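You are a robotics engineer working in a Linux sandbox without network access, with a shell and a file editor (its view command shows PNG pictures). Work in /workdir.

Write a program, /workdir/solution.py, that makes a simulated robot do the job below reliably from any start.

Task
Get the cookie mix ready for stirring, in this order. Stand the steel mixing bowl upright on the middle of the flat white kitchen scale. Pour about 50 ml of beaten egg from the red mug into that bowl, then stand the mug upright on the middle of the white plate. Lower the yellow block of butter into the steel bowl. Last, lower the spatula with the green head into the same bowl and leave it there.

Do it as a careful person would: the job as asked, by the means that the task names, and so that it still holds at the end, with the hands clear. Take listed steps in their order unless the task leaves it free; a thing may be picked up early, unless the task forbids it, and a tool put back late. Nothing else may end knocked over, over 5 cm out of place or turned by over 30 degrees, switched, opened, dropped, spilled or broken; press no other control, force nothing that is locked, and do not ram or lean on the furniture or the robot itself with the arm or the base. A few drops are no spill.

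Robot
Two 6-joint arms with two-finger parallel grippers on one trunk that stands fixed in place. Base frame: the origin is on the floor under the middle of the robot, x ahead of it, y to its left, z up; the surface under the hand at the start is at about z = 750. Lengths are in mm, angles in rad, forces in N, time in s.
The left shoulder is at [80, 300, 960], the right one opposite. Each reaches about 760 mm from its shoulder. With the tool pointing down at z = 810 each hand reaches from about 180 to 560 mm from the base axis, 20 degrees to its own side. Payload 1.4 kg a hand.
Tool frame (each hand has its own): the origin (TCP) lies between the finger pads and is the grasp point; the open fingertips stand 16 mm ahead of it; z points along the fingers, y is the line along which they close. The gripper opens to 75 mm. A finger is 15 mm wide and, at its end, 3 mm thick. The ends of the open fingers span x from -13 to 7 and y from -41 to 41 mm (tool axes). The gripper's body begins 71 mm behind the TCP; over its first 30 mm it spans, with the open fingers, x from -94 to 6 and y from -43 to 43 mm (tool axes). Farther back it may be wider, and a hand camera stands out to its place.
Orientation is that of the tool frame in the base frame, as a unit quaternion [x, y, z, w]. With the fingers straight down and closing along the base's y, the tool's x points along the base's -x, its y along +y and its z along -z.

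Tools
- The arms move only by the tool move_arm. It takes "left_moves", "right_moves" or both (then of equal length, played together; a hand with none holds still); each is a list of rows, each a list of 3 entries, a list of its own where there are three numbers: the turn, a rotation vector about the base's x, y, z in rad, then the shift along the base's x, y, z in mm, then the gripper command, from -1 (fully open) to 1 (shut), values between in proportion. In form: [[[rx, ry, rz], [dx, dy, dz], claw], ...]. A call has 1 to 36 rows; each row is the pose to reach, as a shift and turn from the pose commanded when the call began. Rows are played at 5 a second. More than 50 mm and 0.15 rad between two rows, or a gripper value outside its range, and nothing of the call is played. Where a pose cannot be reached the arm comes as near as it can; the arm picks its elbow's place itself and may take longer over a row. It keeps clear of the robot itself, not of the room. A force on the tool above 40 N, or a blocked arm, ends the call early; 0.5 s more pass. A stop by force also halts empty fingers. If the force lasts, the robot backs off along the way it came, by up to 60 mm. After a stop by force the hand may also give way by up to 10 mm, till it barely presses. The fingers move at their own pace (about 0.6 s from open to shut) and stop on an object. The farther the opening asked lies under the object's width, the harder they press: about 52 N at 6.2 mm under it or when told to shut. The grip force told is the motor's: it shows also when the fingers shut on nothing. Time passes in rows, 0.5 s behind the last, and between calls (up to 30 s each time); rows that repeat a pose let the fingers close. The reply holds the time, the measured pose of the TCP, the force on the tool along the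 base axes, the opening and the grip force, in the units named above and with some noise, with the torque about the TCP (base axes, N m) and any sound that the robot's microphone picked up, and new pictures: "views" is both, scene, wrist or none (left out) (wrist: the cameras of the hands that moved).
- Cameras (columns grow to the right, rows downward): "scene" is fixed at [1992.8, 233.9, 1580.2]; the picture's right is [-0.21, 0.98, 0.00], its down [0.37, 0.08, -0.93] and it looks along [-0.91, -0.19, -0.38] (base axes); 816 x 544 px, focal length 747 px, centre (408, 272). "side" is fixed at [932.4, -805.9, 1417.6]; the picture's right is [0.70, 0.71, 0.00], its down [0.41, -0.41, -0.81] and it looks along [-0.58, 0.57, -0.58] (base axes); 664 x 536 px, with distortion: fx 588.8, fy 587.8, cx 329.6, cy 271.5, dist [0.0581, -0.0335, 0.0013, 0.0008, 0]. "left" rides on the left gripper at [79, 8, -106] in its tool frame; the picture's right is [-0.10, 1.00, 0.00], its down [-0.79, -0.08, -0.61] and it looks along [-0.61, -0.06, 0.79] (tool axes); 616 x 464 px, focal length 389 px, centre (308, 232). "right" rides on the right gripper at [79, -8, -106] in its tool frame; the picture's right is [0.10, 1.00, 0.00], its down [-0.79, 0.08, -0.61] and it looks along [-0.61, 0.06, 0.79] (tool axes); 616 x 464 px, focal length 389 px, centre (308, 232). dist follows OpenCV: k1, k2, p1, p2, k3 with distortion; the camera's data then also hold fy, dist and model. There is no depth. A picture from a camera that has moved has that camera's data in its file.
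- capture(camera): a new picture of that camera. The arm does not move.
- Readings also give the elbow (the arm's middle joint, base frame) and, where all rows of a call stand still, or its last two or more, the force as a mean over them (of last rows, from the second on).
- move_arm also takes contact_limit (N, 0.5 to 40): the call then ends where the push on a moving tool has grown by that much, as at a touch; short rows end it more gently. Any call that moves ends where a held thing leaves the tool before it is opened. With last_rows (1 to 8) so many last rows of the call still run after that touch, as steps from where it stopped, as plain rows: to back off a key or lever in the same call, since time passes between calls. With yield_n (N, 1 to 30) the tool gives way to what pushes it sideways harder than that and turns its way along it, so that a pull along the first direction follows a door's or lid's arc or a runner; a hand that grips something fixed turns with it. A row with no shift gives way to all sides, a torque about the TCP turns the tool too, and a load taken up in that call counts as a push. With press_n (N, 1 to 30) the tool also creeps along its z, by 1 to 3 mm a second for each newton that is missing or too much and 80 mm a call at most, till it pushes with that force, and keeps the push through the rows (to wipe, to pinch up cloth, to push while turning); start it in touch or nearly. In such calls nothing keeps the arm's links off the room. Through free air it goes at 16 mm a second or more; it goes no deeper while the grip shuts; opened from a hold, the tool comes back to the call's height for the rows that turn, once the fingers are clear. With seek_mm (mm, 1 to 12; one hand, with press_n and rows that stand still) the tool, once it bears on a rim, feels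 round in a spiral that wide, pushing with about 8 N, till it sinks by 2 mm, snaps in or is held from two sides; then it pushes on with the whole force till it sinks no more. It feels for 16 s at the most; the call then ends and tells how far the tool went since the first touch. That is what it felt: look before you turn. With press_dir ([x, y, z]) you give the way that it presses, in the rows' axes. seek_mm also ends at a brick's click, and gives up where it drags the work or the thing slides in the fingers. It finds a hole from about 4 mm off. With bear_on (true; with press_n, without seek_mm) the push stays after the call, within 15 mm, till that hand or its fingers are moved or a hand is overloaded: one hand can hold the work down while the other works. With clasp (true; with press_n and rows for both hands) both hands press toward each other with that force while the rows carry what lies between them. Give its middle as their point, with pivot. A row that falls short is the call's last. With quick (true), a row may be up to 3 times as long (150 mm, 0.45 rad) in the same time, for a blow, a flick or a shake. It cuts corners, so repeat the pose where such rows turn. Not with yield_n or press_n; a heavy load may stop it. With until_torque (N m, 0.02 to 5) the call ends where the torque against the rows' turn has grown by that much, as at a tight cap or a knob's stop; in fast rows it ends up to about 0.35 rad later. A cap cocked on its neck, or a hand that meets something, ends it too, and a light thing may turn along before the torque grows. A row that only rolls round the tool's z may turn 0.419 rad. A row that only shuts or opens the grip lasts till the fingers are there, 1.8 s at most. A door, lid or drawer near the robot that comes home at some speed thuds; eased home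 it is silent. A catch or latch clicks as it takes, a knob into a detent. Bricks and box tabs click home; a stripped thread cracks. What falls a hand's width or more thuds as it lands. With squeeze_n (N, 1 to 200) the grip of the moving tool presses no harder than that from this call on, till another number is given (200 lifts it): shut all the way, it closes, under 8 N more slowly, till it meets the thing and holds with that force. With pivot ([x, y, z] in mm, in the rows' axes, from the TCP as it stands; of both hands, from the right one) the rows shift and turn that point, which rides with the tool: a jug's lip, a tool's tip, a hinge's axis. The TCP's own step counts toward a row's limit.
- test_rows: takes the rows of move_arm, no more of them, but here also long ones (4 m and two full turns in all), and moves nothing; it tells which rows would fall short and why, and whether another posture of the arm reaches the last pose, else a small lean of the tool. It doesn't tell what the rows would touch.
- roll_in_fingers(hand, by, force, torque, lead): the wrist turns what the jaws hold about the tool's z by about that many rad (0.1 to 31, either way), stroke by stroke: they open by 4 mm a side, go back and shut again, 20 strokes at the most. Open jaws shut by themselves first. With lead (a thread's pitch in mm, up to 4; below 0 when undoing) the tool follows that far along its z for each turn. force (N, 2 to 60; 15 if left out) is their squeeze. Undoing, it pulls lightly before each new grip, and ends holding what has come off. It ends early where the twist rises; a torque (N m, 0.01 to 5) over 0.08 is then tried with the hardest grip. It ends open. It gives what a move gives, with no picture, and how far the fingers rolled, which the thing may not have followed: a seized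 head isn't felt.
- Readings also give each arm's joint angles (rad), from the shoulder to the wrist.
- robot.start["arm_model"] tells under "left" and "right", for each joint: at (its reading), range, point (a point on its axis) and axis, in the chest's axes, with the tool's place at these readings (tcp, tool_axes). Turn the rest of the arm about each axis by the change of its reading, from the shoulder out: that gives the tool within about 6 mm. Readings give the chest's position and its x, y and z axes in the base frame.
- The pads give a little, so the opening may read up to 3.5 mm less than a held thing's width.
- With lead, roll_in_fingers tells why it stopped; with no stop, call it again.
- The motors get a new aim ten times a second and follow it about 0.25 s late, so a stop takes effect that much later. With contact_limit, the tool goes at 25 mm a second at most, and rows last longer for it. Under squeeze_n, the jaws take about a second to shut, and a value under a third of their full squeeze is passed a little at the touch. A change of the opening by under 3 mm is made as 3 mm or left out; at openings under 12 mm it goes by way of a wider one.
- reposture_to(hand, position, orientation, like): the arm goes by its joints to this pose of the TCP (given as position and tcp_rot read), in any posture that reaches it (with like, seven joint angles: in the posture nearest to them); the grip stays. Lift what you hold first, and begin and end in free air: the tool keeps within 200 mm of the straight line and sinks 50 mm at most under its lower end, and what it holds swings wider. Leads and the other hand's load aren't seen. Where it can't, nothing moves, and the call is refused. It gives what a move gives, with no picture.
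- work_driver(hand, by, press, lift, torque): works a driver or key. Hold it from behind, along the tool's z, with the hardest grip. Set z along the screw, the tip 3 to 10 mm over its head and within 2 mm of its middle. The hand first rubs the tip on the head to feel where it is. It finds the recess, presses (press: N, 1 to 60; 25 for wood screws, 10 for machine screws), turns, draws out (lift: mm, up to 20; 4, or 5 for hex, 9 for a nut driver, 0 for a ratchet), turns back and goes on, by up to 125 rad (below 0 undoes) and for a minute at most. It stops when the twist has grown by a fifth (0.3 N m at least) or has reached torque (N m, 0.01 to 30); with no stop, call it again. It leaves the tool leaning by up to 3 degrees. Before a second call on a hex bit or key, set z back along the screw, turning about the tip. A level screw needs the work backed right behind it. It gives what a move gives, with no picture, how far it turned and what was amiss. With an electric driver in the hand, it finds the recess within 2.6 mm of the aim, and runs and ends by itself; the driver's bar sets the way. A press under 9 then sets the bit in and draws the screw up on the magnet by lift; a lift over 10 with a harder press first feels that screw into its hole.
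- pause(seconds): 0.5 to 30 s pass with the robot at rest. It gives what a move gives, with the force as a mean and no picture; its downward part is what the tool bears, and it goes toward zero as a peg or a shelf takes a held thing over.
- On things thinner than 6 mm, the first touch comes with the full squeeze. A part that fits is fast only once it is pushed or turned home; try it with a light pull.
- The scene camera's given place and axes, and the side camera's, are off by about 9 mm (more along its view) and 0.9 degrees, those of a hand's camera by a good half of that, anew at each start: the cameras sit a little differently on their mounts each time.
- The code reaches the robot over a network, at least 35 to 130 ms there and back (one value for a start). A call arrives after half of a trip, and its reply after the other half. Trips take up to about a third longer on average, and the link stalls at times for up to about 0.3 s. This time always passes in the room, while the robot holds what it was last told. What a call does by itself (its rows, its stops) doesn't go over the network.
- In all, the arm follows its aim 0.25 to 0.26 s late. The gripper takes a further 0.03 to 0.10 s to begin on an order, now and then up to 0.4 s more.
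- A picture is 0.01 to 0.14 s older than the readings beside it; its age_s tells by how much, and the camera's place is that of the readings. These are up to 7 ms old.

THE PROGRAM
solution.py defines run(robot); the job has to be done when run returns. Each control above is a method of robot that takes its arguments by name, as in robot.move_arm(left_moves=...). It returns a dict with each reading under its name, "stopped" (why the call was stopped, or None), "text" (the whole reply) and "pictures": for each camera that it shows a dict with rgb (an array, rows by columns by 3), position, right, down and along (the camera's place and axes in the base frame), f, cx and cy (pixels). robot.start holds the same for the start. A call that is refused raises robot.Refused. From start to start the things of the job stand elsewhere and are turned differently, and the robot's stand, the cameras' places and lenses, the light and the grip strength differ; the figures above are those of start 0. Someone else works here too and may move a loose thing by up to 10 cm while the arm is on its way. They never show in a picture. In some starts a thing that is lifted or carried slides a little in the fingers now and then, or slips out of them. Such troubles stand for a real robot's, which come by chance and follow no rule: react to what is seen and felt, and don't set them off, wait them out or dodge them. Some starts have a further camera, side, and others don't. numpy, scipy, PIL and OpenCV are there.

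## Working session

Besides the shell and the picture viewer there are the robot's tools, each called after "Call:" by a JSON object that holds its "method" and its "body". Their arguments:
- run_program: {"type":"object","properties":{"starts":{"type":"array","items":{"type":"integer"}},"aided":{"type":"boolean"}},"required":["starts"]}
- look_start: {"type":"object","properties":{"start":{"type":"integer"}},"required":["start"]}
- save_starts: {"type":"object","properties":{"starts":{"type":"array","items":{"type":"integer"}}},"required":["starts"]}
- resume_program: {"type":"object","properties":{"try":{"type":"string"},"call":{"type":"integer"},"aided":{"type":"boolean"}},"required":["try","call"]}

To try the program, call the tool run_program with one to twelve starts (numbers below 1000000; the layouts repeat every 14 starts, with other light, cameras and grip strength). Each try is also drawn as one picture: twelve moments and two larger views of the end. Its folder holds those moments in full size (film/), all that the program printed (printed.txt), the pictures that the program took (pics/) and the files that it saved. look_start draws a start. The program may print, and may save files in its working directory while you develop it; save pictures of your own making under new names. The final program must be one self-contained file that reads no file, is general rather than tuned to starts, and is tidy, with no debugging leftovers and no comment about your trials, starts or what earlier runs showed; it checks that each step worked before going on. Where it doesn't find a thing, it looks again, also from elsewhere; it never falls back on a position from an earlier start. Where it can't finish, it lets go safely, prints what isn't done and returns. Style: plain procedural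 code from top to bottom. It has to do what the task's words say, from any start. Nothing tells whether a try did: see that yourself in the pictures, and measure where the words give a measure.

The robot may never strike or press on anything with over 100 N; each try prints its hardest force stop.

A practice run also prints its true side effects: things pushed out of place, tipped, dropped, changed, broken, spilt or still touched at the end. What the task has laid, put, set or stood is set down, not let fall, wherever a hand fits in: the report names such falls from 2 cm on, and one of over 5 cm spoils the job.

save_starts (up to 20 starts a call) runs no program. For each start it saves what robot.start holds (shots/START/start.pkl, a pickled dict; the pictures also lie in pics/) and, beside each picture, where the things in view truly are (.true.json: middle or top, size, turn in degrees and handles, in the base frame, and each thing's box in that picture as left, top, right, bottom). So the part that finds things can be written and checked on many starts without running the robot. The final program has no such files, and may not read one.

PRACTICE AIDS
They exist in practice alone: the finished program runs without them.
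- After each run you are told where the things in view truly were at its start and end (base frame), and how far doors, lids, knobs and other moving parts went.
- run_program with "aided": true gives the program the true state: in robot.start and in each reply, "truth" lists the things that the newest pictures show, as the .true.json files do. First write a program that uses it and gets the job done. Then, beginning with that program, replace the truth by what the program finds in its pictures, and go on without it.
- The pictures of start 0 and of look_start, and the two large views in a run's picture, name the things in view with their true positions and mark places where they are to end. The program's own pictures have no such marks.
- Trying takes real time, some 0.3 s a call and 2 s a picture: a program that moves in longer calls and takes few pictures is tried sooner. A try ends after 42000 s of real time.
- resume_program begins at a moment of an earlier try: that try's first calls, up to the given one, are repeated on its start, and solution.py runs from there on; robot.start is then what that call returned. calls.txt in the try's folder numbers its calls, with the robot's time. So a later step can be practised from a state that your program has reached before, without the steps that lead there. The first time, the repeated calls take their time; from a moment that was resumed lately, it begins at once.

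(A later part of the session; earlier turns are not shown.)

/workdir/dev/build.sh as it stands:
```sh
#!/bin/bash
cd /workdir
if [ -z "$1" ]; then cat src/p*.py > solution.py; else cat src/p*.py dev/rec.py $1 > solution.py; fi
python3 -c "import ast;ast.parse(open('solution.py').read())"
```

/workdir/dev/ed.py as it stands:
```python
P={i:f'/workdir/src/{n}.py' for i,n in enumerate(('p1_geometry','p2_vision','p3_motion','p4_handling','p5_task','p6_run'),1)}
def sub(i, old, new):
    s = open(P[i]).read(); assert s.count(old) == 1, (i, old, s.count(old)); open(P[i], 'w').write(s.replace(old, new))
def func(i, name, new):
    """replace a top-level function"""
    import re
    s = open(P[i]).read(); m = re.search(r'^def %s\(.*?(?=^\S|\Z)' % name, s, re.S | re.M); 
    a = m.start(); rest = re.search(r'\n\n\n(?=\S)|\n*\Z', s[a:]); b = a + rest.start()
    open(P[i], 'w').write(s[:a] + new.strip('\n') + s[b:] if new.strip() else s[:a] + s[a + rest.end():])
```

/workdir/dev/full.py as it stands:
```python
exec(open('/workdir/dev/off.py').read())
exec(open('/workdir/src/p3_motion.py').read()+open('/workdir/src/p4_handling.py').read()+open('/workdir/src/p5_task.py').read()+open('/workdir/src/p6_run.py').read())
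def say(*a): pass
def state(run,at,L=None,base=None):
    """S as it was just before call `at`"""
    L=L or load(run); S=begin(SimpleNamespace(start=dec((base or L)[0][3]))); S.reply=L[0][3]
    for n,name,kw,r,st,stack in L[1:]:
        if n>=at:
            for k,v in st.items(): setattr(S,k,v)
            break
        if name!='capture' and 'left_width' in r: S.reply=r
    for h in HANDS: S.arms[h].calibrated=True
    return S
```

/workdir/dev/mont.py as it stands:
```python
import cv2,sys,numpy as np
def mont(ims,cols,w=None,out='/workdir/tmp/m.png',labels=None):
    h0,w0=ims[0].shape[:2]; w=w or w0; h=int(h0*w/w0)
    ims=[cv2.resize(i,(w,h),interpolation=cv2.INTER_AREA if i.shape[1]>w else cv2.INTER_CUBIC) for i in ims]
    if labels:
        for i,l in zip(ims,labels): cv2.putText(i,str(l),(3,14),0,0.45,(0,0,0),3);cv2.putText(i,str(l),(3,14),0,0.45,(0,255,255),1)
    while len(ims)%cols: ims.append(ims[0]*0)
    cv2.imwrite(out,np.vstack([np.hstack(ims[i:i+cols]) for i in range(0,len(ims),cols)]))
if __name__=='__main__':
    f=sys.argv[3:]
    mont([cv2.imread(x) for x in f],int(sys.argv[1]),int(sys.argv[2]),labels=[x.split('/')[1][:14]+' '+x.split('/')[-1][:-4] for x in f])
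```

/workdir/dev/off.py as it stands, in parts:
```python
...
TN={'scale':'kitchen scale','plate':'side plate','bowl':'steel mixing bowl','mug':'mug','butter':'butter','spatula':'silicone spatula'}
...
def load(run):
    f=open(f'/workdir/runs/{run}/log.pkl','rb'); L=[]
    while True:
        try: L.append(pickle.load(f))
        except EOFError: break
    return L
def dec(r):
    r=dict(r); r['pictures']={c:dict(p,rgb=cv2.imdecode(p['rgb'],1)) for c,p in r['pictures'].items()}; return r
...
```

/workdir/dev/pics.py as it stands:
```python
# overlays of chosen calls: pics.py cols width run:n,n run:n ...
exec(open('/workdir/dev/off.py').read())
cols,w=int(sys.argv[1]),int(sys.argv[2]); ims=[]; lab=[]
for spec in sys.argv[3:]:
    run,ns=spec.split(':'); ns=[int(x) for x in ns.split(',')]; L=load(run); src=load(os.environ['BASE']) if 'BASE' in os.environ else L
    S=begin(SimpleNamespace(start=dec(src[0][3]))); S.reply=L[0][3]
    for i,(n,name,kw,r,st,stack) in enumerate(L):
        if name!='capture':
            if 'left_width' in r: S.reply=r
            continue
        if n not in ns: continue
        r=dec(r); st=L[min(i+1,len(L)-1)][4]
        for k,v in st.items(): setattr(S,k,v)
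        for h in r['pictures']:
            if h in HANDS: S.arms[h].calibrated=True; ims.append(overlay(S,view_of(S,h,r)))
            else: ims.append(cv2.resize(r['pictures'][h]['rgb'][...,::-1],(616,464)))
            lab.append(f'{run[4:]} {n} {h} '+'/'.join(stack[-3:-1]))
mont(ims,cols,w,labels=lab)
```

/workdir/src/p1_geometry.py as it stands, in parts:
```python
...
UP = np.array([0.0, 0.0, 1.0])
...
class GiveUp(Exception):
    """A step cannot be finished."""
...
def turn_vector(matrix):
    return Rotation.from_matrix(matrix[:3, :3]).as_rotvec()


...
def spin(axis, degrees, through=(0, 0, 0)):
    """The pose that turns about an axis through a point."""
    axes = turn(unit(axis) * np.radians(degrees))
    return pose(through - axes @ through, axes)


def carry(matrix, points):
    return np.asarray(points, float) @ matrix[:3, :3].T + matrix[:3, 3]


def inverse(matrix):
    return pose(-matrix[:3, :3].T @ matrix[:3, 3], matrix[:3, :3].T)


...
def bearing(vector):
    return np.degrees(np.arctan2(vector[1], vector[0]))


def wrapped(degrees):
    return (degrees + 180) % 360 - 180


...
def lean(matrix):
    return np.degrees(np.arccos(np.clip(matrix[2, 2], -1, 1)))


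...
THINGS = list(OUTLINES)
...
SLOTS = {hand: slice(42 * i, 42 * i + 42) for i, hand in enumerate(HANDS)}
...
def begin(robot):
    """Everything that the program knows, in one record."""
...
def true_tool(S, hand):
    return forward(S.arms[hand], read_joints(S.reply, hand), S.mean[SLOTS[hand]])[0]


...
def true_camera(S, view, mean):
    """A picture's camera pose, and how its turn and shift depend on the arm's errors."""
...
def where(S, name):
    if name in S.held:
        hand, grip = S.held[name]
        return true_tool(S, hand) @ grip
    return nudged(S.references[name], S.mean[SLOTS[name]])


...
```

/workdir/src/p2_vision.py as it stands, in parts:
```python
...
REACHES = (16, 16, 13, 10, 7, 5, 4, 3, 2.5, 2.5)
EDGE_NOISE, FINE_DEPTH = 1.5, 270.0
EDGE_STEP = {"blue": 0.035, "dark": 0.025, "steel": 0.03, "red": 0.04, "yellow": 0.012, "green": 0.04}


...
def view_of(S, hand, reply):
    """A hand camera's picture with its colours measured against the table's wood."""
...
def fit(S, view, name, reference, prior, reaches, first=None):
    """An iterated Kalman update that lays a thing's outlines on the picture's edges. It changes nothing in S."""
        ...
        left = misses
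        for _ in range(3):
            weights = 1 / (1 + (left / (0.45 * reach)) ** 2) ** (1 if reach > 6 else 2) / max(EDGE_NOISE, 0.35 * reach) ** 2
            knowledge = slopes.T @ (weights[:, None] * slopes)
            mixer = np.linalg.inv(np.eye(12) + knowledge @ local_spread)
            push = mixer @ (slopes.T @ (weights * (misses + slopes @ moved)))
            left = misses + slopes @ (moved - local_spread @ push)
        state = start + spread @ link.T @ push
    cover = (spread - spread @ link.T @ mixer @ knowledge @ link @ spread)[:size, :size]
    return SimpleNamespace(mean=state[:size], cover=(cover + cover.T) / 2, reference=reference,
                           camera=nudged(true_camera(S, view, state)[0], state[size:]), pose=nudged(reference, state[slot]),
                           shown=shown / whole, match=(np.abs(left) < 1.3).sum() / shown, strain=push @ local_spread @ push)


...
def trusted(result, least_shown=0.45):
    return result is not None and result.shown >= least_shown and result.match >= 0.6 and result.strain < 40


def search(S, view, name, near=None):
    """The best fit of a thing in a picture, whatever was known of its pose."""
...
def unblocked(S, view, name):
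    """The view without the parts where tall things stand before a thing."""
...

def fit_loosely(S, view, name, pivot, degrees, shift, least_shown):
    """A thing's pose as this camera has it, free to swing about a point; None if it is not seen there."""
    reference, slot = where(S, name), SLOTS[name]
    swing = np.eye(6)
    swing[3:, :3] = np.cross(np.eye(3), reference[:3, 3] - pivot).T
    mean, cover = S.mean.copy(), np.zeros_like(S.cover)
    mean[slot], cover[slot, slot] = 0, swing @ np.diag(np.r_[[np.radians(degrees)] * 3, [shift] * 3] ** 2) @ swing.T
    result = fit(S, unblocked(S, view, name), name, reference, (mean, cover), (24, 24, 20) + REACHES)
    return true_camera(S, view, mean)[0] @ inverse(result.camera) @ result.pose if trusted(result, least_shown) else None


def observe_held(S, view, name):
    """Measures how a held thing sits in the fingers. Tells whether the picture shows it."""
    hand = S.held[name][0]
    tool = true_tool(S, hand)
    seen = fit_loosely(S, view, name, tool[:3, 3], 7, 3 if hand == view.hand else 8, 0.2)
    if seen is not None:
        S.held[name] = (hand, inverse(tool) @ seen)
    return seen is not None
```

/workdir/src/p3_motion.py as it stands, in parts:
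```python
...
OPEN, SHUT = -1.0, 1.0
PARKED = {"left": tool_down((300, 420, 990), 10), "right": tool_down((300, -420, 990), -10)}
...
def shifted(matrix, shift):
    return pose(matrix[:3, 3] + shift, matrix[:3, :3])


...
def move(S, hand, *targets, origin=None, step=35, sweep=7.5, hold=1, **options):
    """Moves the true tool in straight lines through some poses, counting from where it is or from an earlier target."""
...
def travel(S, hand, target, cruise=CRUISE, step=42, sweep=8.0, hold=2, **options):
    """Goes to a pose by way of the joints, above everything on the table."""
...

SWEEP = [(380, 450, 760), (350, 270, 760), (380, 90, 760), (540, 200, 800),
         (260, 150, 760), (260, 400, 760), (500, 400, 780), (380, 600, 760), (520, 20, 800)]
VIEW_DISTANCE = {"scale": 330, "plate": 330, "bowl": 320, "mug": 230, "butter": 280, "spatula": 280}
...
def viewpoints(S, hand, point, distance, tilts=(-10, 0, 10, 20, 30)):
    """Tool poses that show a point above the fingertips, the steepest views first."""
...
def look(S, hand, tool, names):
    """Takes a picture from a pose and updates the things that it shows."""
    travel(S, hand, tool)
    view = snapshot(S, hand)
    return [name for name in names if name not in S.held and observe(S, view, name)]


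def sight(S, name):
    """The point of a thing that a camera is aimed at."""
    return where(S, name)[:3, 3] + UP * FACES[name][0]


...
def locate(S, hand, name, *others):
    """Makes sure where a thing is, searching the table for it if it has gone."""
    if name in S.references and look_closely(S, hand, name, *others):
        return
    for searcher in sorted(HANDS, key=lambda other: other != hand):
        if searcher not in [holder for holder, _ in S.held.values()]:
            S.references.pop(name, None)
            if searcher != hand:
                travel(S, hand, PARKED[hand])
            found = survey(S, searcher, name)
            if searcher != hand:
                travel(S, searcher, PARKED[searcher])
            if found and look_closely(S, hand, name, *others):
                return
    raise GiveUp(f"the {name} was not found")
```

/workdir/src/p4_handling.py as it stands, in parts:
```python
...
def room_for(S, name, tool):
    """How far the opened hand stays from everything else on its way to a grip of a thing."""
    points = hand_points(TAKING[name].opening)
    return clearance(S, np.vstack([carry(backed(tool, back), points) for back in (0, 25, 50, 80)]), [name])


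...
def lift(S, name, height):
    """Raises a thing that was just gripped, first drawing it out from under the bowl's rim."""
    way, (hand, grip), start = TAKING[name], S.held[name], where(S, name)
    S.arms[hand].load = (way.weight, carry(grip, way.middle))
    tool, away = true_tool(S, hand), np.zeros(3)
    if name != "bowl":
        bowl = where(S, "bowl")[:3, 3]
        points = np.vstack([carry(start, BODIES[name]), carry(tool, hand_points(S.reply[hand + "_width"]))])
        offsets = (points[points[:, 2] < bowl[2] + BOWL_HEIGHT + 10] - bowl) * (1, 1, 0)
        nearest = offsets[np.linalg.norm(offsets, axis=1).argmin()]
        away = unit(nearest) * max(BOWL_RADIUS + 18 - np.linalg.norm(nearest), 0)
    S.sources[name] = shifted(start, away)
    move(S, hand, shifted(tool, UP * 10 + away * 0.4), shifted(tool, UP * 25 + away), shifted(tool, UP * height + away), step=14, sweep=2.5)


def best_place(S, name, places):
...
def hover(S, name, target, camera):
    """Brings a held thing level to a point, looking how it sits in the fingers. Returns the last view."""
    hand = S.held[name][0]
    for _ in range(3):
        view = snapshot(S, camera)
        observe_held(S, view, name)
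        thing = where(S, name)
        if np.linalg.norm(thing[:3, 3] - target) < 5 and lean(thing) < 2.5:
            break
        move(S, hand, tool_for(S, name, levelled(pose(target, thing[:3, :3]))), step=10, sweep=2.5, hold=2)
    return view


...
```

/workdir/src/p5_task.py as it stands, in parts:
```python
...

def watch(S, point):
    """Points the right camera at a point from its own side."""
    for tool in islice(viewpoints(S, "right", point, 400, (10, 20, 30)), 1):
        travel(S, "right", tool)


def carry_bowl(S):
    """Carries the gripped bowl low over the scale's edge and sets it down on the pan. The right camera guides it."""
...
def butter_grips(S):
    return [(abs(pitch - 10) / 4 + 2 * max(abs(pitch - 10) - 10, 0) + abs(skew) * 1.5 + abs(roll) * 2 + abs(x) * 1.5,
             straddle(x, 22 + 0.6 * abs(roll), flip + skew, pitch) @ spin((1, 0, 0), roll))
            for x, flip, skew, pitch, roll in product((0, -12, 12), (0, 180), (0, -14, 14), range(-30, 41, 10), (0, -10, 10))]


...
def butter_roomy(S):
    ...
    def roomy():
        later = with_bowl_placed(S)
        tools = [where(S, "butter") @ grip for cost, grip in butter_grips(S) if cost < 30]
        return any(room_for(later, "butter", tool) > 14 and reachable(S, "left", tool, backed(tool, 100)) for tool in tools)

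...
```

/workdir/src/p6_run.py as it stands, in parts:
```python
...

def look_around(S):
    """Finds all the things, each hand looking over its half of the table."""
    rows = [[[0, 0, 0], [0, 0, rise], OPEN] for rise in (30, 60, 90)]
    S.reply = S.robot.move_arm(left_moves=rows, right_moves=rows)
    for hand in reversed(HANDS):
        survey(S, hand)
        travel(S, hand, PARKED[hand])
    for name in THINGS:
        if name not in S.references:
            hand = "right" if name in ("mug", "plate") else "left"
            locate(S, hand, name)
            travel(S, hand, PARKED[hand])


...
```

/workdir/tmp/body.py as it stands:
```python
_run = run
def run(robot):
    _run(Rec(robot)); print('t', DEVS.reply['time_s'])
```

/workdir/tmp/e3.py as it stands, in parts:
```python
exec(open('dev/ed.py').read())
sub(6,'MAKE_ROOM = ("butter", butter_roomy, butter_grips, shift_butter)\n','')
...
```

View /workdir/tmp/m.png

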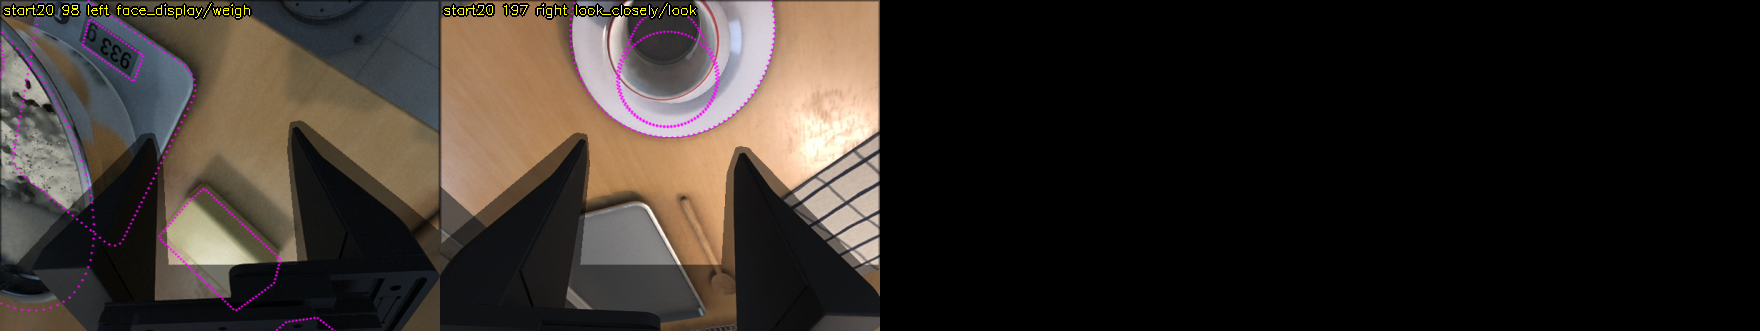

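```bash
cd /workdir && cat > tmp/t38.py <<'E'
exec(open('/workdir/dev/full.py').read())
run,name=sys.argv[1:3]; L=load(run); S=begin(SimpleNamespace(start=dec(L[0][3]))); last=None
for i,(n,nm,kw,r,st,stack) in enumerate(L[1:-1],1):
    if nm!='capture' and 'left_width' in r: S.reply=r
    for k,v in L[i+1][4].items(): setattr(S,k,v)
    t=[t for t in r.get('truth',[]) if t['name']==TN[name]]
    if name in S.held and t and 'weigh' not in stack and 'tip_mug' not in stack:
        t=t[0]; W=where(S,name); c=carry(W,{'mug':(19,0,47),'butter':(0,0,18),'spatula':(-82,0,6),'bowl':(0,0,51)}[name])
        line=f"true {np.array(t['centre'])} tilt {t['tilt']} yaw {t['yaw']} | est-true {(c-t['centre']).round()} tilt {lean(W):.0f} yaw {bearing(W[:3,0]):.0f}"
        if line!=last: print(n,nm[:4],'/'.join(stack[-3:-1]),line)
        last=line
E
python3 tmp/t38.py 015_start20 mug | head -24; for r in 015_start20 013_start8 015_start23; do grep -A7 'take/set_claw l' runs/$r/out.txt | grep ' w 5[0-9]\| w 4[5-9]' | awk '{printf "%s/%s ", $(NF-1), $NF}'; echo; done; python3 dev/pics.py 4 440 015_start20:103,107,185,187
```

```text
89 move put/take true [ 379. -179.  799.] tilt 2 yaw -156.0 | est-true [ 1.  0. -2.] tilt 0 yaw -150
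99 move lift/move true [ 372. -186.  815.] tilt 4 yaw -156.0 | est-true [-0. -0. -1.] tilt 2 yaw -150
100 capt put/carry_mug true [ 372. -186.  815.] tilt 4 yaw -156.0 | est-true [ 3.  2. -0.] tilt 4 yaw -154
101 move pour/travel true [ 427. -130.  947.] tilt 15 yaw -109.0 | est-true [ 6.  4. -2.] tilt 16 yaw -107
102 move pour/travel true [481.  33. 956.] tilt 28 yaw -43.0 | est-true [ 9.  7. -2.] tilt 29 yaw -41
103 capt carry_mug/pour true [481.  33. 956.] tilt 28 yaw -43.0 | est-true [ 9.  6. -2.] tilt 29 yaw -41
104 capt carry_mug/pour true [481.  33. 956.] tilt 28 yaw -43.0 | est-true [ 7.  7. -2.] tilt 29 yaw -42
105 move settle/move true [483.  42. 948.] tilt 29 yaw -42.0 | est-true [ 7.  6. -2.] tilt 30 yaw -41
182 move carry_mug/travel true [481.  45. 957.] tilt 31 yaw -41.0 | est-true [ 9.  4. -4.] tilt 31 yaw -40
183 move carry_mug/travel true [ 422. -312.  932.] tilt 12 yaw -133.0 | est-true [17. 15.  3.] tilt 13 yaw -136
184 move carry_mug/travel true [ 297. -410.  848.] tilt 16 yaw 156.0 | est-true [22.  0.  2.] tilt 1 yaw 151
186 move hover/move true [ 295. -409.  844.] tilt 16 yaw 156.0 | est-true [21. -1.  2.] tilt 0 yaw 150
187 capt carry_mug/hover true [ 295. -409.  844.] tilt 16 yaw 156.0 | est-true [20. -1.  4.] tilt 0 yaw 151
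188 move set_down/move true [ 294. -412.  815.] tilt 17 yaw 156.0 | est-true [20. -1.  3.] tilt 0 yaw 150
189 move settle/move true [ 294. -412.  815.] tilt 17 yaw 156.0 | est-true [21. -1.  3.] tilt 0 yaw 150
190 move settle/move true [ 294. -412.  815.] tilt 17 yaw 156.0 | est-true [22. -1.  3.] tilt 0 yaw 150
192 move set_down/move true [ 293. -413.  815.] tilt 17 yaw 156.0 | est-true [22. -2.  1.] tilt 1 yaw 150
209 move put/take true [ 283. -426.  803.] tilt 1 yaw 176.0 | est-true [ 1.  3. -0.] tilt 0 yaw -174
210 move lift/move true [ 278. -423.  826.] tilt 3 yaw 176.0 | est-true [0. 4. 0.] tilt 1 yaw -174
211 capt put/carry_mug true [ 278. -423.  826.] tilt 3 yaw 176.0 | est-true [4. 5. 1.] tilt 2 yaw -180
212 move carry_mug/travel true [ 314. -420.  855.] tilt 1 yaw 146.0 | est-true [4. 6. 0.] tilt 1 yaw 150
213 capt carry_mug/hover true [ 314. -420.  855.] tilt 1 yaw 146.0 | est-true [4. 5. 0.] tilt 1 yaw 151
214 move hover/move true [ 311. -417.  846.] tilt 1 yaw 146.0 | est-true [4. 5. 0.] tilt 0 yaw 150
215 capt carry_mug/hover true [ 311. -417.  846.] tilt 1 yaw 146.0 | est-true [4. 5. 1.] tilt 0 yaw 150
51.5/11.0 51.0/7.3 51.0/7.8 51.0/7.8 51.0/7.7 51.0/7.9 
48.6/15.2 49.3/9.3 49.3/8.6 49.3/8.8 49.3/8.7 49.3/8.4 49.3/9.1 
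55.9/6.9 52.5/8.4 52.5/8.7 52.5/8.6 52.5/8.9 54.9/8.1 54.9/8.5 51.2/9.6 51.2/6.8 51.2/7.4 51.2/7.7 51.2/8.0 51.2/7.2 
```

View /workdir/tmp/m.png

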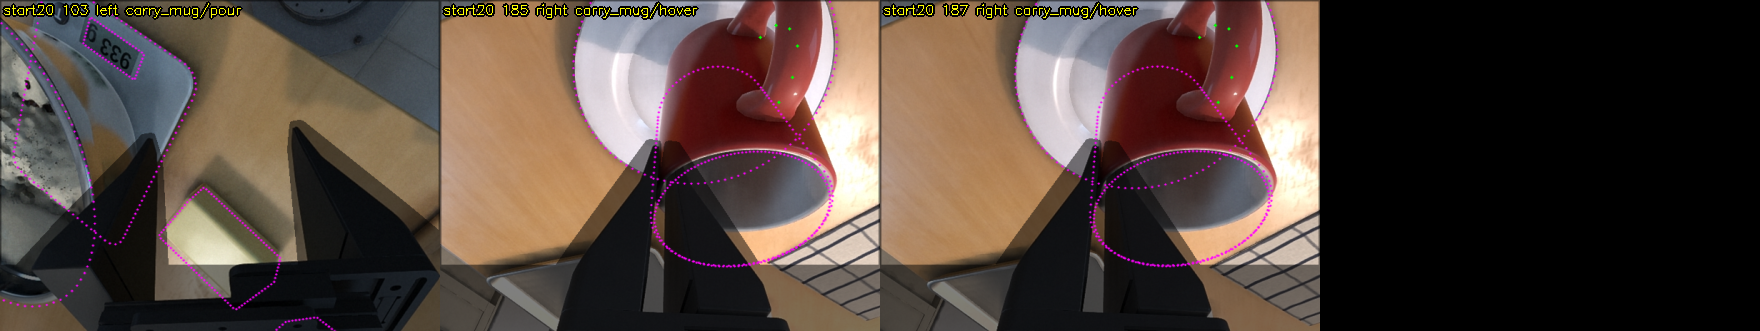

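```bash
cd /workdir && cat > tmp/t39.py <<'E'
exec(open('/workdir/dev/full.py').read())
for d in sorted(glob.glob('/workdir/runs/'+sys.argv[1]+'*')):
    run=os.path.basename(d); L=load(run); S=begin(SimpleNamespace(start=dec(L[0][3]))); last={}; grips={}; out=[]
    for i,(n,nm,kw,r,st,stack) in enumerate(L[1:-1],1):
        if nm!='capture' and 'left_width' in r: S.reply=r
        for k,v in L[i+1][4].items(): setattr(S,k,v)
        for name in list(last):
            if name not in S.held: del last[name]; del grips[name]
        for name in S.held:
            t=[t for t in r.get('truth',[]) if t['name']==TN[name]]
            if not t or 'release' in stack: continue
            t=t[0]; g=grips.setdefault(name,S.held[name][1]); tool=true_tool(S,S.held[name][0]); W=tool@g
            c=carry(W,{'mug':(19,0,47),'butter':(0,0,18),'spatula':(-82,0,6),'bowl':(0,0,51)}[name])
            e=np.r_[tool[:3,:3].T@(t['centre']-c),t['tilt']-lean(W),wrapped(t['yaw']-bearing(W[:3,0]))*(name!='bowl')]
            if name in last and (np.linalg.norm((e-last[name])[:3])>9 or abs(e[3]-last[name][3])>7) and 'tip_mug' not in stack: out.append(f"   {n} {name} {'/'.join(stack[-3:-1])} {last[name].round()} -> {e.round()} z {t['centre'][2]}")
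            last[name]=e
    print(run); print(*out,sep='\n') if out else None
E
python3 tmp/t39.py 013; python3 tmp/t39.py 015
```

```text
013_start0
   29 bowl lift/move [-14. -12.  10.  -2.  -0.] -> [-17.  -1.  22.   4.  -0.] z 806.0
   76 mug pour/travel [-18. -17.   1.   1.  -6.] -> [ -0. -23.   3.  -1.  -6.] z 944.0
   77 mug pour/travel [ -0. -23.   3.  -1.  -6.] -> [18. -5.  4.  0. -6.] z 963.0
   155 mug carry_mug/travel [16. -6.  5. -1. -5.] -> [ -0. -21.   7.  -1.  -6.] z 928.0
   156 mug carry_mug/travel [ -0. -21.   7.  -1.  -6.] -> [-21.  -7.   5.  -2.  -5.] z 930.0
   157 mug carry_mug/travel [-21.  -7.   5.  -2.  -5.] -> [-22.   7.   3.  -1.  -5.] z 844.0
   181 butter lower_in/travel [-22.  -5.  -5.   1.  -0.] -> [-10.   6.   2.  -1.   0.] z 936.0
   206 spatula lower_in/travel [-20.   1.   3.   0.  -0.] -> [-13.  12.   3.  -0.  -1.] z 905.0
013_start1
   32 bowl lift/move [-5. -9.  7. -0. -0.] -> [-7.  3. 17.  5. -0.] z 807.0
   34 bowl hover/move [-7.  2. 17.  5. -0.] -> [-7.  3. 18. -4. -0.] z 833.0
   86 mug pour/travel [-2. -9.  1. -0. -5.] -> [ 5.  2.  3. -1. -5.] z 953.0
   179 mug carry_mug/travel [ 3.  1.  1. -1. -4.] -> [-4. -8.  4. -2. -5.] z 923.0
   209 butter lower_in/travel [-10.  -3.   1.   0.  -1.] -> [-7.  8.  1. -0. -1.] z 914.0
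   241 spatula lower_in/travel [ 1. -6.  3.  2. -0.] -> [-2.  4.  2.  1. -1.] z 904.0
013_start11
   58 bowl lift/move [-11.  -0.   5.  -1.  -0.] -> [-14.  10.  14.   6.  -0.] z 808.0
   60 bowl hover/move [-14.  10.  14.   6.  -0.] -> [-13.  10.  15.  -2.  -0.] z 833.0
   211 butter lift/move [-20.   2.  -4.   2.  -1.] -> [-16.   2.  10.   4.  -2.] z 778.0
   232 spatula lower_in/travel [-10.   2.  -2.  -0.  -0.] -> [-9.  3.  1.  8. -1.] z 957.0
013_start2
   33 bowl lift/move [-6. 23.  1. -3. -0.] -> [-7. 42. 16.  5. -0.] z 809.0
   45 bowl hover/move [-4. 39. 16.  3. -0.] -> [-4. 40. 15. -6. -0.] z 827.0
   47 bowl hover/move [-4. 40. 15. -6. -0.] -> [ -1.  40.  15. -14.  -0.] z 839.0
013_start5
   29 bowl lift/move [-21.  -6.   8.   0.  -0.] -> [-21.   5.  17.   6.  -0.] z 807.0
   31 bowl hover/move [-21.   5.  17.   6.  -0.] -> [-22.   5.  18.  -1.  -0.] z 829.0
   74 mug pour/travel [-22.  -0.   2.   0.  -2.] -> [-12. -15.   5.  -0.  -4.] z 941.0
   75 mug pour/travel [-12. -15.   5.  -0.  -4.] -> [ 6. -7.  8.  0. -3.] z 957.0
   162 mug carry_mug/travel [ 4. -8.  7. -0. -3.] -> [-11. -13.   9.  -1.  -3.] z 930.0
   163 mug carry_mug/travel [-11. -13.   9.  -1.  -3.] -> [-23.  -1.   7.  -2.  -2.] z 933.0
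   164 mug carry_mug/travel [-23.  -1.   7.  -2.  -2.] -> [-15.  13.   6.   1.  -0.] z 841.0
   206 spatula lower_in/travel [-11.   3.   6.   0.   1.] -> [-5. 12.  0.  1.  0.] z 910.0
013_start8
   29 bowl lift/move [-3. 12. -1.  0. -0.] -> [-5. 20.  6.  5. -0.] z 807.0
   31 bowl hover/move [-5. 20.  6.  5. -0.] -> [-4. 20.  5. -2. -0.] z 837.0
015_start15
   57 bowl lift/move [-6. -3.  5. -0. -0.] -> [-8.  7. 15.  5. -0.] z 806.0
   59 bowl hover/move [-8.  7. 15.  5. -0.] -> [-9.  8. 16. -2. -0.] z 836.0
   116 mug pour/travel [-11. -11.   0.   1.  -4.] -> [ -0. -13.   1.  -1.  -4.] z 942.0
   117 mug pour/travel [ -0. -13.   1.  -1.  -4.] -> [ 6.  1.  1. -0. -4.] z 953.0
   196 mug carry_mug/travel [ 4. -1.  1. -1. -3.] -> [ -5. -11.   3.  -2.  -4.] z 928.0
   197 mug carry_mug/travel [ -5. -11.   3.  -2.  -4.] -> [-12.  -6.   3.  -1.  -4.] z 846.0
   220 butter lower_in/travel [-10.  -3.   1.  -0.  -1.] -> [-8.  8.  1. -0. -0.] z 923.0
015_start18
   30 bowl lift/move [-16.   3.   4.  -1.  -0.] -> [-18.  14.  14.   6.  -0.] z 807.0
   77 mug pour/travel [ -1. -11.   2.  -2.  -6.] -> [ 5. -4.  5. -1. -6.] z 952.0
015_start2
   30 bowl lift/move [-8. 15. -0. -0. -0.] -> [-11.  25.   8.   6.  -0.] z 807.0
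   86 mug pour/travel [ 5.  3. -2. -2. -5.] -> [-6.  5. -3. -2. -4.] z 949.0
   165 mug carry_mug/travel [-8.  5. -4. -1. -4.] -> [ 4.  5. -1. -3. -5.] z 932.0
   166 mug carry_mug/travel [ 4.  5. -1. -3. -5.] -> [ 6. -9.  2. -3. -4.] z 937.0
015_start20
   38 bowl lift/move [-3.  1.  5. -2. -0.] -> [-5. 11. 14.  5. -0.] z 806.0
   40 bowl hover/move [-5. 11. 14.  5. -0.] -> [-6. 10. 14. -2. -0.] z 834.0
   102 mug pour/travel [ 1.  5. -5. -2. -6.] -> [-7.  9. -7. -1. -6.] z 956.0
   183 mug carry_mug/travel [-10.   5.  -8.   0.  -7.] -> [17.  4. -2. -2. -3.] z 932.0
   184 mug carry_mug/travel [17.  4. -2. -2. -3.] -> [14. -8.  1. 14. -0.] z 848.0
015_start23
   43 butter lift/move [ 1.  3. -2. -1. -0.] -> [ 0.  3.  8.  3. -0.] z 782.0
   47 butter set_down/move [ 3.  0.  9.  7. -1.] -> [ 3. -0.  5. -1. -1.] z 768.0
   61 bowl lift/move [-10.   8.   0.  -0.  -0.] -> [-11.  18.   8.   5.  -0.] z 808.0
   63 bowl hover/move [-11.  18.   8.   5.  -0.] -> [-12.  18.   8.  -3.  -0.] z 835.0
015_start25
   59 butter lift/move [-3.  1.  2.  1. -1.] -> [ 1.  1. 14. 10. -4.] z 782.0
   64 butter set_down/move [ 0.  4. 12.  6. -5.] -> [-6.  3.  0.  0. -4.] z 768.0
   78 bowl lift/move [-10.   1.   6.  -2.  -0.] -> [-11.  12.  14.   5.  -0.] z 811.0
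   80 bowl hover/move [-11.  11.  14.   5.  -0.] -> [-12.  12.  15.  -3.  -0.] z 834.0
   129 mug pour/travel [ 3. -6. -2. -2. -8.] -> [ 5.  3. -2. -0. -9.] z 951.0
   211 mug carry_mug/travel [11.  5.  3.  0. -9.] -> [14.  2.  7. -8. -5.] z 939.0
   213 mug carry_mug/travel [10. -1. 11. -9. -1.] -> [10.  1. 10.  2. -1.] z 839.0
   215 mug hover/move [10.  1. 10.  2. -1.] -> [ 10.  -0.  11. -13.  -2.] z 838.0
   258 spatula lower_in/travel [-10.   3.  -1.   2.  -0.] -> [-6.  1.  1. 13. -2.] z 954.0
```

```bash
cd /workdir && cat > tmp/e4.py <<'E'
exec(open('dev/ed.py').read())
func(2,'fit_loosely','''
def fit_loosely(S, view, name, reference, pivot, shift):
    """A fit of a thing that is free to swing about a point and to shift a little, with the camera taken as known."""
    slot, swing = SLOTS[name], np.eye(6)
    swing[3:, :3] = np.cross(np.eye(3), reference[:3, 3] - pivot).T
    mean, cover = S.mean.copy(), np.zeros_like(S.cover)
    mean[slot], cover[slot, slot] = 0, swing @ np.diag(np.r_[[np.radians(7)] * 3, [shift] * 3] ** 2) @ swing.T
    return fit(S, view, name, reference, (mean, cover), (24, 24, 20) + REACHES)
''')
func(2,'observe_held','''
def observe_held(S, view, name):
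    """Measures how a held thing sits in the fingers, between which it may have pivoted. Tells whether the picture shows it."""
    hand, grip = S.held[name]
    tool, view, rated = true_tool(S, hand), unblocked(S, view, name), []
    for degrees in (0, -8, 8, -16, 16, -24, 24, -32, 32):
        result = fit_loosely(S, view, name, tool @ spin((0, 1, 0), degrees) @ grip, tool[:3, 3], 4 if hand == view.hand else 8)
        if trusted(result, 0.2):
            rated.append((result.match - abs(degrees) / 400, result))
    if rated:
        best = max(rated, key=lambda entry: entry[0])[1]
        S.held[name] = (hand, inverse(tool) @ true_camera(S, view, S.mean)[0] @ inverse(best.camera) @ best.pose)
    say('   held', name, bool(rated), np.degrees(turn_vector(S.held[name][1] @ inverse(grip))), S.held[name][1][:3, 3] - grip[:3, 3])
    return bool(rated)
''')
sub(4,"""    move(S, hand, shifted(tool, UP * 10 + away * 0.4), shifted(tool, UP * 25 + away), shifted(tool, UP * height + away), step=14, sweep=2.5)
""","""    move(S, hand, shifted(tool, UP * 10 + away * 0.4), shifted(tool, UP * 25 + away), shifted(tool, UP * height + away),
         step=3 if name == "butter" else 14, sweep=2.5)
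""")
sub(5,"abs(skew) * 1.5 + abs(roll) * 2 + abs(x) * 1.5,","abs(skew) * 2 + abs(roll) * 4 + abs(x) * 2.5,")
sub(5,"if cost < 30]","if cost < 27]")
sub(5,'room_for(later, "butter", tool) > 14','room_for(later, "butter", tool) > 11')
E
python3 tmp/e4.py; python3 tmp/t37.py | cut -c1-130; cat > tmp/t40.py <<'E'
exec(open('/workdir/dev/full.py').read())
def say(*a): print('     ',*[np.round(x,1) if isinstance(x,np.ndarray) else x for x in a[2:]],end='')
for run in sys.argv[1:]:
    L=load(run); print(run)
    for n,nm,kw,r,st,stack in L:
        if nm=='capture' and st['held'] and 'right' in r['pictures'] and 'truth' not in stack and (stack[-2] in ('hover','carry_mug','pour')):
            S=state(run,n,L); name=list(S.held)[0]; t0=time.time(); observe_held(S,view_of(S,'right',dec(r)),name)
            t=[t for t in r['truth'] if t['name']==TN[name]][0]; print(' ',n,name,'tilt est',round(lean(where(S,name))),'true',t['tilt'],round(time.time()-t0,1))
E
python3 tmp/t40.py 015_start20 015_start25
```

```text
0 True 0.0 | room 20 x 0.0 yaw 0 pitch -10 roll 0 0.3 | mug room 26
1 False 0.1 first room 21 shift [38. 65.] 0 0.5 True | room 37 x 0.0 yaw 0 pitch 10 roll 0 0.3 | mug room 79
2 True 0.1 | room 12 x 0.0 yaw 180 pitch 10 roll 0 0.2 | mug room 48
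3 True 0.0 | room 29 x 0.0 yaw 14 pitch 10 roll 0 0.3 | mug room 51
4 True 0.1 | room 11 x 0.0 yaw 180 pitch 0 roll 0 0.2 | mug room 45
5 True 0.0 | room 26 x 0.0 yaw 180 pitch 10 roll 0 0.2 | mug room 27
6 True 0.1 | room 16 x 0.0 yaw 0 pitch 30 roll 0 0.3 | mug room 37
7 True 0.0 | room 19 x 0.0 yaw 0 pitch 0 roll 0 0.3 | mug room 40
8 True 0.0 | room 24 x 0.0 yaw 0 pitch -10 roll 0 0.3 | mug room 86
9 False 0.1 first room 10 shift [-25.  43.] 45 0.5 True | room 35 x 0.0 yaw 0 pitch 10 roll 0 0.3 | mug room 22
10 True 0.0 | room 20 x 0.0 yaw 0 pitch -10 roll 0 0.3 | mug room 36
11 False 0.1 first room 13 shift [-25.  43.] -30 0.4 True | room 29 x 0.0 yaw 180 pitch 10 roll 0 0.2 | mug room 65
12 True 0.0 | room 24 x 0.0 yaw 0 pitch 10 roll 0 0.2 | mug room 21
13 True 0.1 | room 20 x 0.0 yaw 180 pitch 20 roll 0 0.2 | mug room 74
015_start20
      False [0. 0. 0.] [0. 0. 0.]  39 bowl tilt est 4 true 6 0.0
      False [0. 0. 0.] [0. 0. 0.]  41 bowl tilt est 0 true 2 0.0
      False [0. 0. 0.] [0. 0. 0.]  43 bowl tilt est 0 true 2 0.0
      True [-1.3 -0.5 -4.6] [-14.8  14.8   5. ]  48 bowl tilt est 1 true 2 0.2
      True [-0.5 -0.1  0.4] [ 0.5  0.3 -0.2]  50 bowl tilt est 1 true 1 0.2
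      True [0.2 0.7 1.4] [ 2.1 -0.3 -0.3]  52 bowl tilt est 0 true 0 0.2
      True [0.1 1.6 3.3] [-2.4 -1.2 -0.2]  100 mug tilt est 4 true 4 0.3
      True [ 0. -0.  0.] [-1.9 -0.6  0.5]  104 mug tilt est 29 true 28 0.3
      True [-2.5 15.8 -6.2] [30.8  2.9  3.7]  185 mug tilt est 15 true 16 0.3
      True [-2.4 15.8 -5.9] [30.7  3.1  3.8]  187 mug tilt est 16 true 16 0.3
      True [1.  1.7 4.7] [-1.8 -2.5 -0.1]  211 mug tilt est 2 true 3 0.3
      True [ 0.  -0.1 -0.3] [-0.1 -0.3 -0.1]  213 mug tilt est 1 true 1 0.3
      True [ 0.1 -0.1 -0.2] [-0.1 -0.1 -0.4]  215 mug tilt est 0 true 1 0.3
015_start25
      False [0. 0. 0.] [0. 0. 0.]  79 bowl tilt est 4 true 6 0.0
      False [0. 0. 0.] [0. 0. 0.]  81 bowl tilt est 1 true 2 0.0
      False [0. 0. 0.] [0. 0. 0.]  83 bowl tilt est 0 true 3 0.0
      True [-2.2 -2.2 -7.3] [-20.2  19.1   3.9]  88 bowl tilt est 2 true 2 0.2
      True [-0.4 -0.4 -0. ] [-0.   1.1  0.9]  90 bowl tilt est 1 true 1 0.2
      True [-0.1  0.1 -0.1] [2.  0.2 0.5]  92 bowl tilt est 1 true 0 0.2
      True [-0.2  2.1  6. ] [-2.7 -2.2  0.4]  126 mug tilt est 3 true 3 0.3
      True [-2.5  4.7 -3. ] [ 8.8  5.6 -2.4]  131 mug tilt est 28 true 28 0.3
      True [-0.4  8.6 -2. ] [14.8 -1.6  2.5]  214 mug tilt est 8 true 9 0.3
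      True [-0.3 -0.  -1.3] [-0.1 -0.1  0.1]  216 mug tilt est 1 true 2 0.3
      True [-0.   0.  -0.2] [ 0.9 -0.6 -0. ]  218 mug tilt est 1 true 0 0.3
```

```bash
cd /workdir && python3 - <<'E'
exec(open('/workdir/dev/off.py').read())
for run in ('015_start20','015_start23','015_start25','015_start18'):
    L=load(run); print(run,[(n,stack[-4][:6],list(r['pictures'])[0][0],''.join(k[:2] for k in THINGS if k not in L[i+1][4]['references'])) for i,(n,nm,kw,r,st,stack) in enumerate(L[:50]) if nm=='capture' and ('survey' in stack or 'look_around' in stack)][7:])
E
for r in 18 20 23; do echo $r $(grep -B1 UNSEEN runs/015_start$r/out.txt | grep -o '#[0-9]*'); done
```

```text
015_start20 [(18, 'look_a', 'l', 'pl'), (21, 'locate', 'r', ''), (23, 'locate', 'r', '')]
015_start23 [(18, 'look_a', 'l', 'pl'), (21, 'locate', 'r', 'pl'), (23, 'locate', 'r', 'pl'), (25, 'locate', 'r', 'pl'), (27, 'locate', 'r', 'pl'), (29, 'locate', 'r', 'pl'), (31, 'locate', 'r', ''), (33, 'locate', 'r', '')]
015_start25 [(18, 'look_a', 'l', 'plsp'), (21, 'locate', 'r', 'plsp'), (23, 'locate', 'r', 'plsp'), (25, 'locate', 'r', 'plsp'), (27, 'locate', 'r', 'plsp'), (29, 'locate', 'r', 'plsp'), (31, 'locate', 'r', 'sp'), (33, 'locate', 'r', 'sp'), (36, 'locate', 'l', 'sp'), (38, 'locate', 'l', 'sp'), (40, 'locate', 'l', 'sp'), (42, 'locate', 'l', 'sp'), (44, 'locate', 'l', 'sp'), (46, 'locate', 'l', ''), (48, 'locate', 'l', '')]
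015_start18 [(18, 'look_a', 'l', '')]
18 #195 #200 #205
20 #250 #257
23 #226
```

```bash
cd /workdir && python3 dev/pics.py 3 500 015_start18:196,201,206 015_start20:251,258 015_start23:227; python3 - <<'E'
exec(open('/workdir/dev/full.py').read())
for run,ns in (('015_start18',(196,201,206)),('015_start20',(251,258)),('015_start23',(227,))):
    L=load(run)
    for n in ns:
        S=state(run,n,L); r=dec([x for x in L if x[0]==n][0][3]); v=unblocked(S,view_of(S,'left',r),'spatula')
        f=fit(S,v,'spatula',S.references['spatula'],(S.mean,S.cover),REACHES[1:]); print(run,n,'none' if f is None else f'{f.shown:.2f} {f.match:.2f} {f.strain:5.1f}')
E
```

```text
015_start18 196 1.00 0.52   2.5
015_start18 201 1.00 0.58   0.4
015_start18 206 1.00 0.48   2.1
015_start20 251 1.00 0.55   0.3
015_start20 258 1.00 0.56   1.9
015_start23 227 1.00 0.55   0.6
```

View /workdir/tmp/m.png

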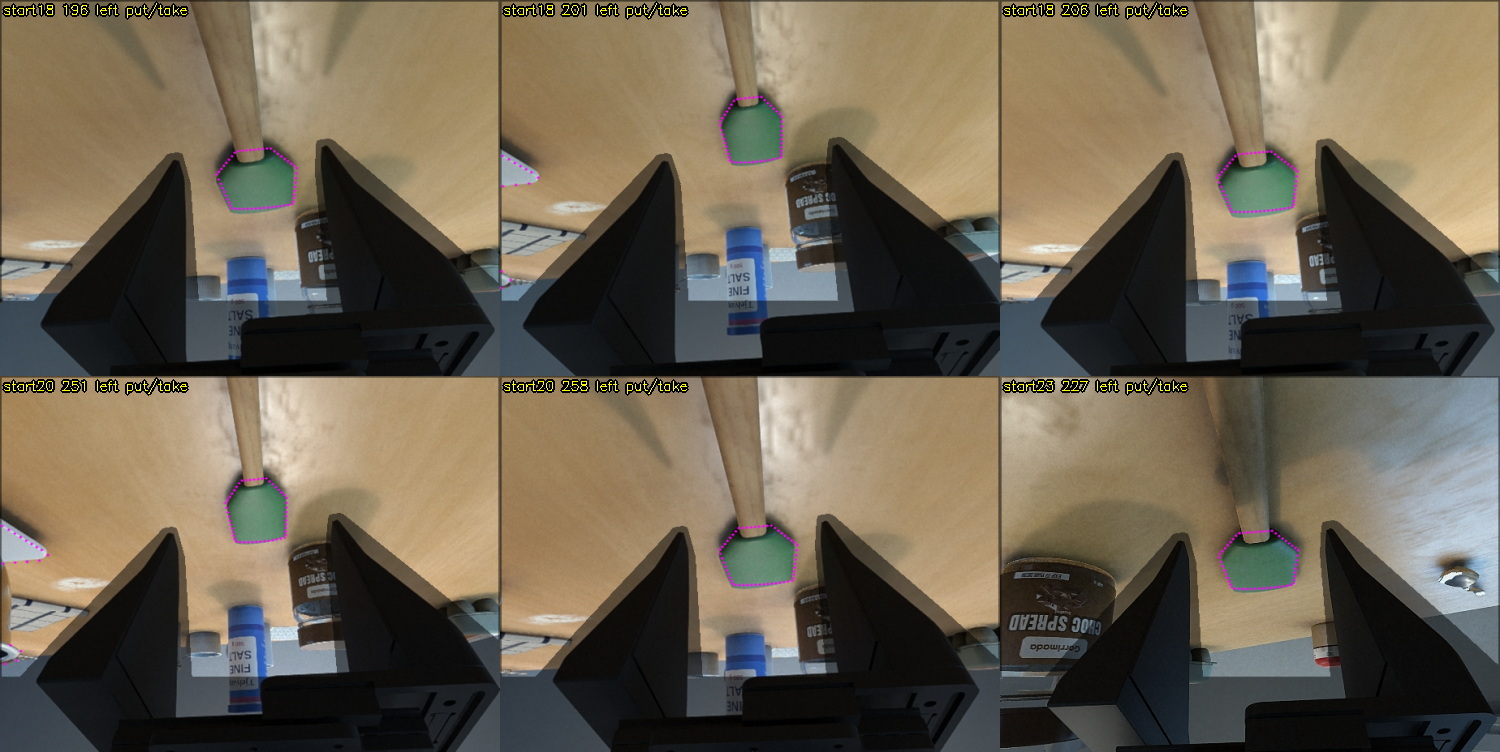

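```bash
cd /workdir && cat > tmp/e5.py <<'E'
exec(open('dev/ed.py').read())
sub(2,"""    cover = (spread - spread @ link.T @ mixer @ knowledge @ link @ spread)[:size, :size]
""","""    cover = (spread - spread @ link.T @ mixer @ knowledge @ link @ spread)[:size, :size]
    match = (np.abs(left) < 1.3).sum() / shown / (1 - NECK_SHARE * (name == "spatula"))
""")
sub(2,"match=(np.abs(left) < 1.3).sum() / shown, strain","match=match, strain")
sub(2,"""EDGE_NOISE, FINE_DEPTH = 1.5, 270.0
""","""EDGE_NOISE, FINE_DEPTH = 1.5, 270.0
NECK_SHARE = 0.27  # of the outline of the spatula's head, which its handle may hide
""")
sub(3,"""SWEEP = [(380, 450, 760), (350, 270, 760), (380, 90, 760), (540, 200, 800),
         (260, 150, 760), (260, 400, 760), (500, 400, 780), (380, 600, 760), (520, 20, 800)]""",
"""SWEEP = [(380, 450, 760), (350, 270, 760), (380, 90, 760), (540, 200, 800), (260, 400, 760), (260, 150, 760),
         (500, 400, 780), (380, 600, 760), (520, 20, 800), (220, 550, 760), (200, 280, 760), (350, -60, 760)]""")
func(3,'survey','''
def survey(S, hand, wanted, others=(), least=0):
    """Sweeps a hand's half of the table till the wanted things are found, noting others too. Tells whether they are."""
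    side = 1 if hand == "left" else -1
    for count, (x, y, z) in enumerate(SWEEP, 1):
        for tool in islice(viewpoints(S, hand, np.array([x, side * y, z]), 340), 1):
            look(S, hand, tool, [name for name in THINGS if name in wanted or name in others])
        if count >= least and all(name in S.references for name in wanted):
            return True
    return False
''')
sub(3,"found = survey(S, searcher, name)","found = survey(S, searcher, [name])")
func(5,'watch','''
def watch(S, point):
    """Points the right camera at a point from its own side, from as near as the arm gets."""
    tools = (tool for distance in (400, 480, 560) for tool in viewpoints(S, "right", point, distance, (10, 20, 30, 40)))
    for tool in islice(tools, 1):
        travel(S, "right", tool)
''')
func(6,'look_around','''
def look_around(S):
    """Finds all the things, each hand looking over its half of the table."""
    rows = [[[0, 0, 0], [0, 0, rise], OPEN] for rise in (30, 60, 90)]
    S.reply = S.robot.move_arm(left_moves=rows, right_moves=rows)
    for hand, wanted in (("right", ["plate", "mug"]), ("left", THINGS)):
        survey(S, hand, wanted, THINGS, 4)
        travel(S, hand, PARKED[hand])
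    missing = [name for name in THINGS if name not in S.references]
    if missing and not survey(S, "right", missing):
        raise GiveUp("not found: " + ", ".join(name for name in missing if name not in S.references))
    travel(S, "right", PARKED["right"])
''')
E
python3 tmp/e5.py; cat > tmp/t41.py <<'E'
exec(open('/workdir/dev/full.py').read())
for run,n in (('015_start20',37),('015_start25',77),('015_start15',56),('015_start18',29),('013_start5',28)):
    S=state(run,n,load(run)); p=sight(S,'bowl'); out=[run,p.round()]
    for d in (400,480,560):
        t=list(islice(viewpoints(S,'right',p,d,(10,20,30,40)),1)); out+=[d,(t[0][:3,3].round(),round(lean(t[0]))) if t else None]
    print(*out)
S=state('015_start20',2,load('015_start20'))
print([len(list(islice(viewpoints(S,'left',np.array(p,float),340),1))) for p in SWEEP])
E
python3 tmp/t41.py
```

```text
015_start20 [569. 156. 849.] 400 (array([ 507.,  -55., 1013.]), 140) 480 (array([ 360.,  -45., 1052.]), 140) 560 (array([ 309.,  -93., 1091.]), 140)
015_start25 [516. 154. 849.] 400 (array([ 463.,  -60., 1014.]), 140) 480 (array([ 344.,  -28., 1100.]), 150) 560 (array([ 268., -107., 1091.]), 140)
015_start15 [613. 203. 849.] 400 None 480 (array([ 404.,    1., 1051.]), 140) 560 (array([ 354.,  -49., 1090.]), 140)
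015_start18 [566. 244. 849.] 400 None 480 (array([ 375.,   26., 1052.]), 140) 560 (array([ 329.,  -27., 1091.]), 140)
013_start5 [556. 242. 849.] 400 None 480 (array([ 366.,   22., 1051.]), 140) 560 (array([ 320.,  -31., 1090.]), 140)
[1, 1, 1, 1, 1, 1, 1, 1, 1, 1, 1, 1]
```

```bash
cd /workdir && dev/build.sh tmp/body.py && cat > dev/rep.py <<'E'
# short report of runs: rep.py prefix
import sys,glob,re,os
for d in sorted(glob.glob(f'/workdir/runs/{sys.argv[1]}*'),key=lambda s:int(s.split('start')[-1])):
    T=open(d+'/out.txt').read().split('\n')
    disp=[float(l.split()[2]) for l in T if l.startswith('   display')]
    print('==',os.path.basename(d),'survey',*[l.split()[2] for l in T if 'CHECKPOINT survey' in l],'pour',' '.join(f'{float(l.split()[2]):.0f}:{l.split()[3]}' for l in T if 'POUR' in l and l.split()[3]!='0'),'| illegible',sum(x<0.65 for x in disp),'/',len(disp),'| spots',*[l.split()[2] for l in T if l.startswith('   spots')],'| grips',*['/'.join(l.split()[-2:]) for l in T if 'take/set_claw' in l])
    n=''
    for l in T:
        if l.startswith('  #'): n=l.split()[0]
        big=l.startswith('   held') and max(abs(float(x)) for x in re.findall(r'-?\d+\.\d*',l)[:2])>7
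        if big or re.search('UNSEEN|NOT SEEN|SCALE NOT|held \w+ False|stopped|MOVED',l) or (l.startswith('   unmoved') and float(l.split()[1])>6): print('    ',n,re.sub(r' +',' ',l.strip())[:200])
E
```

```text
(no output)
```

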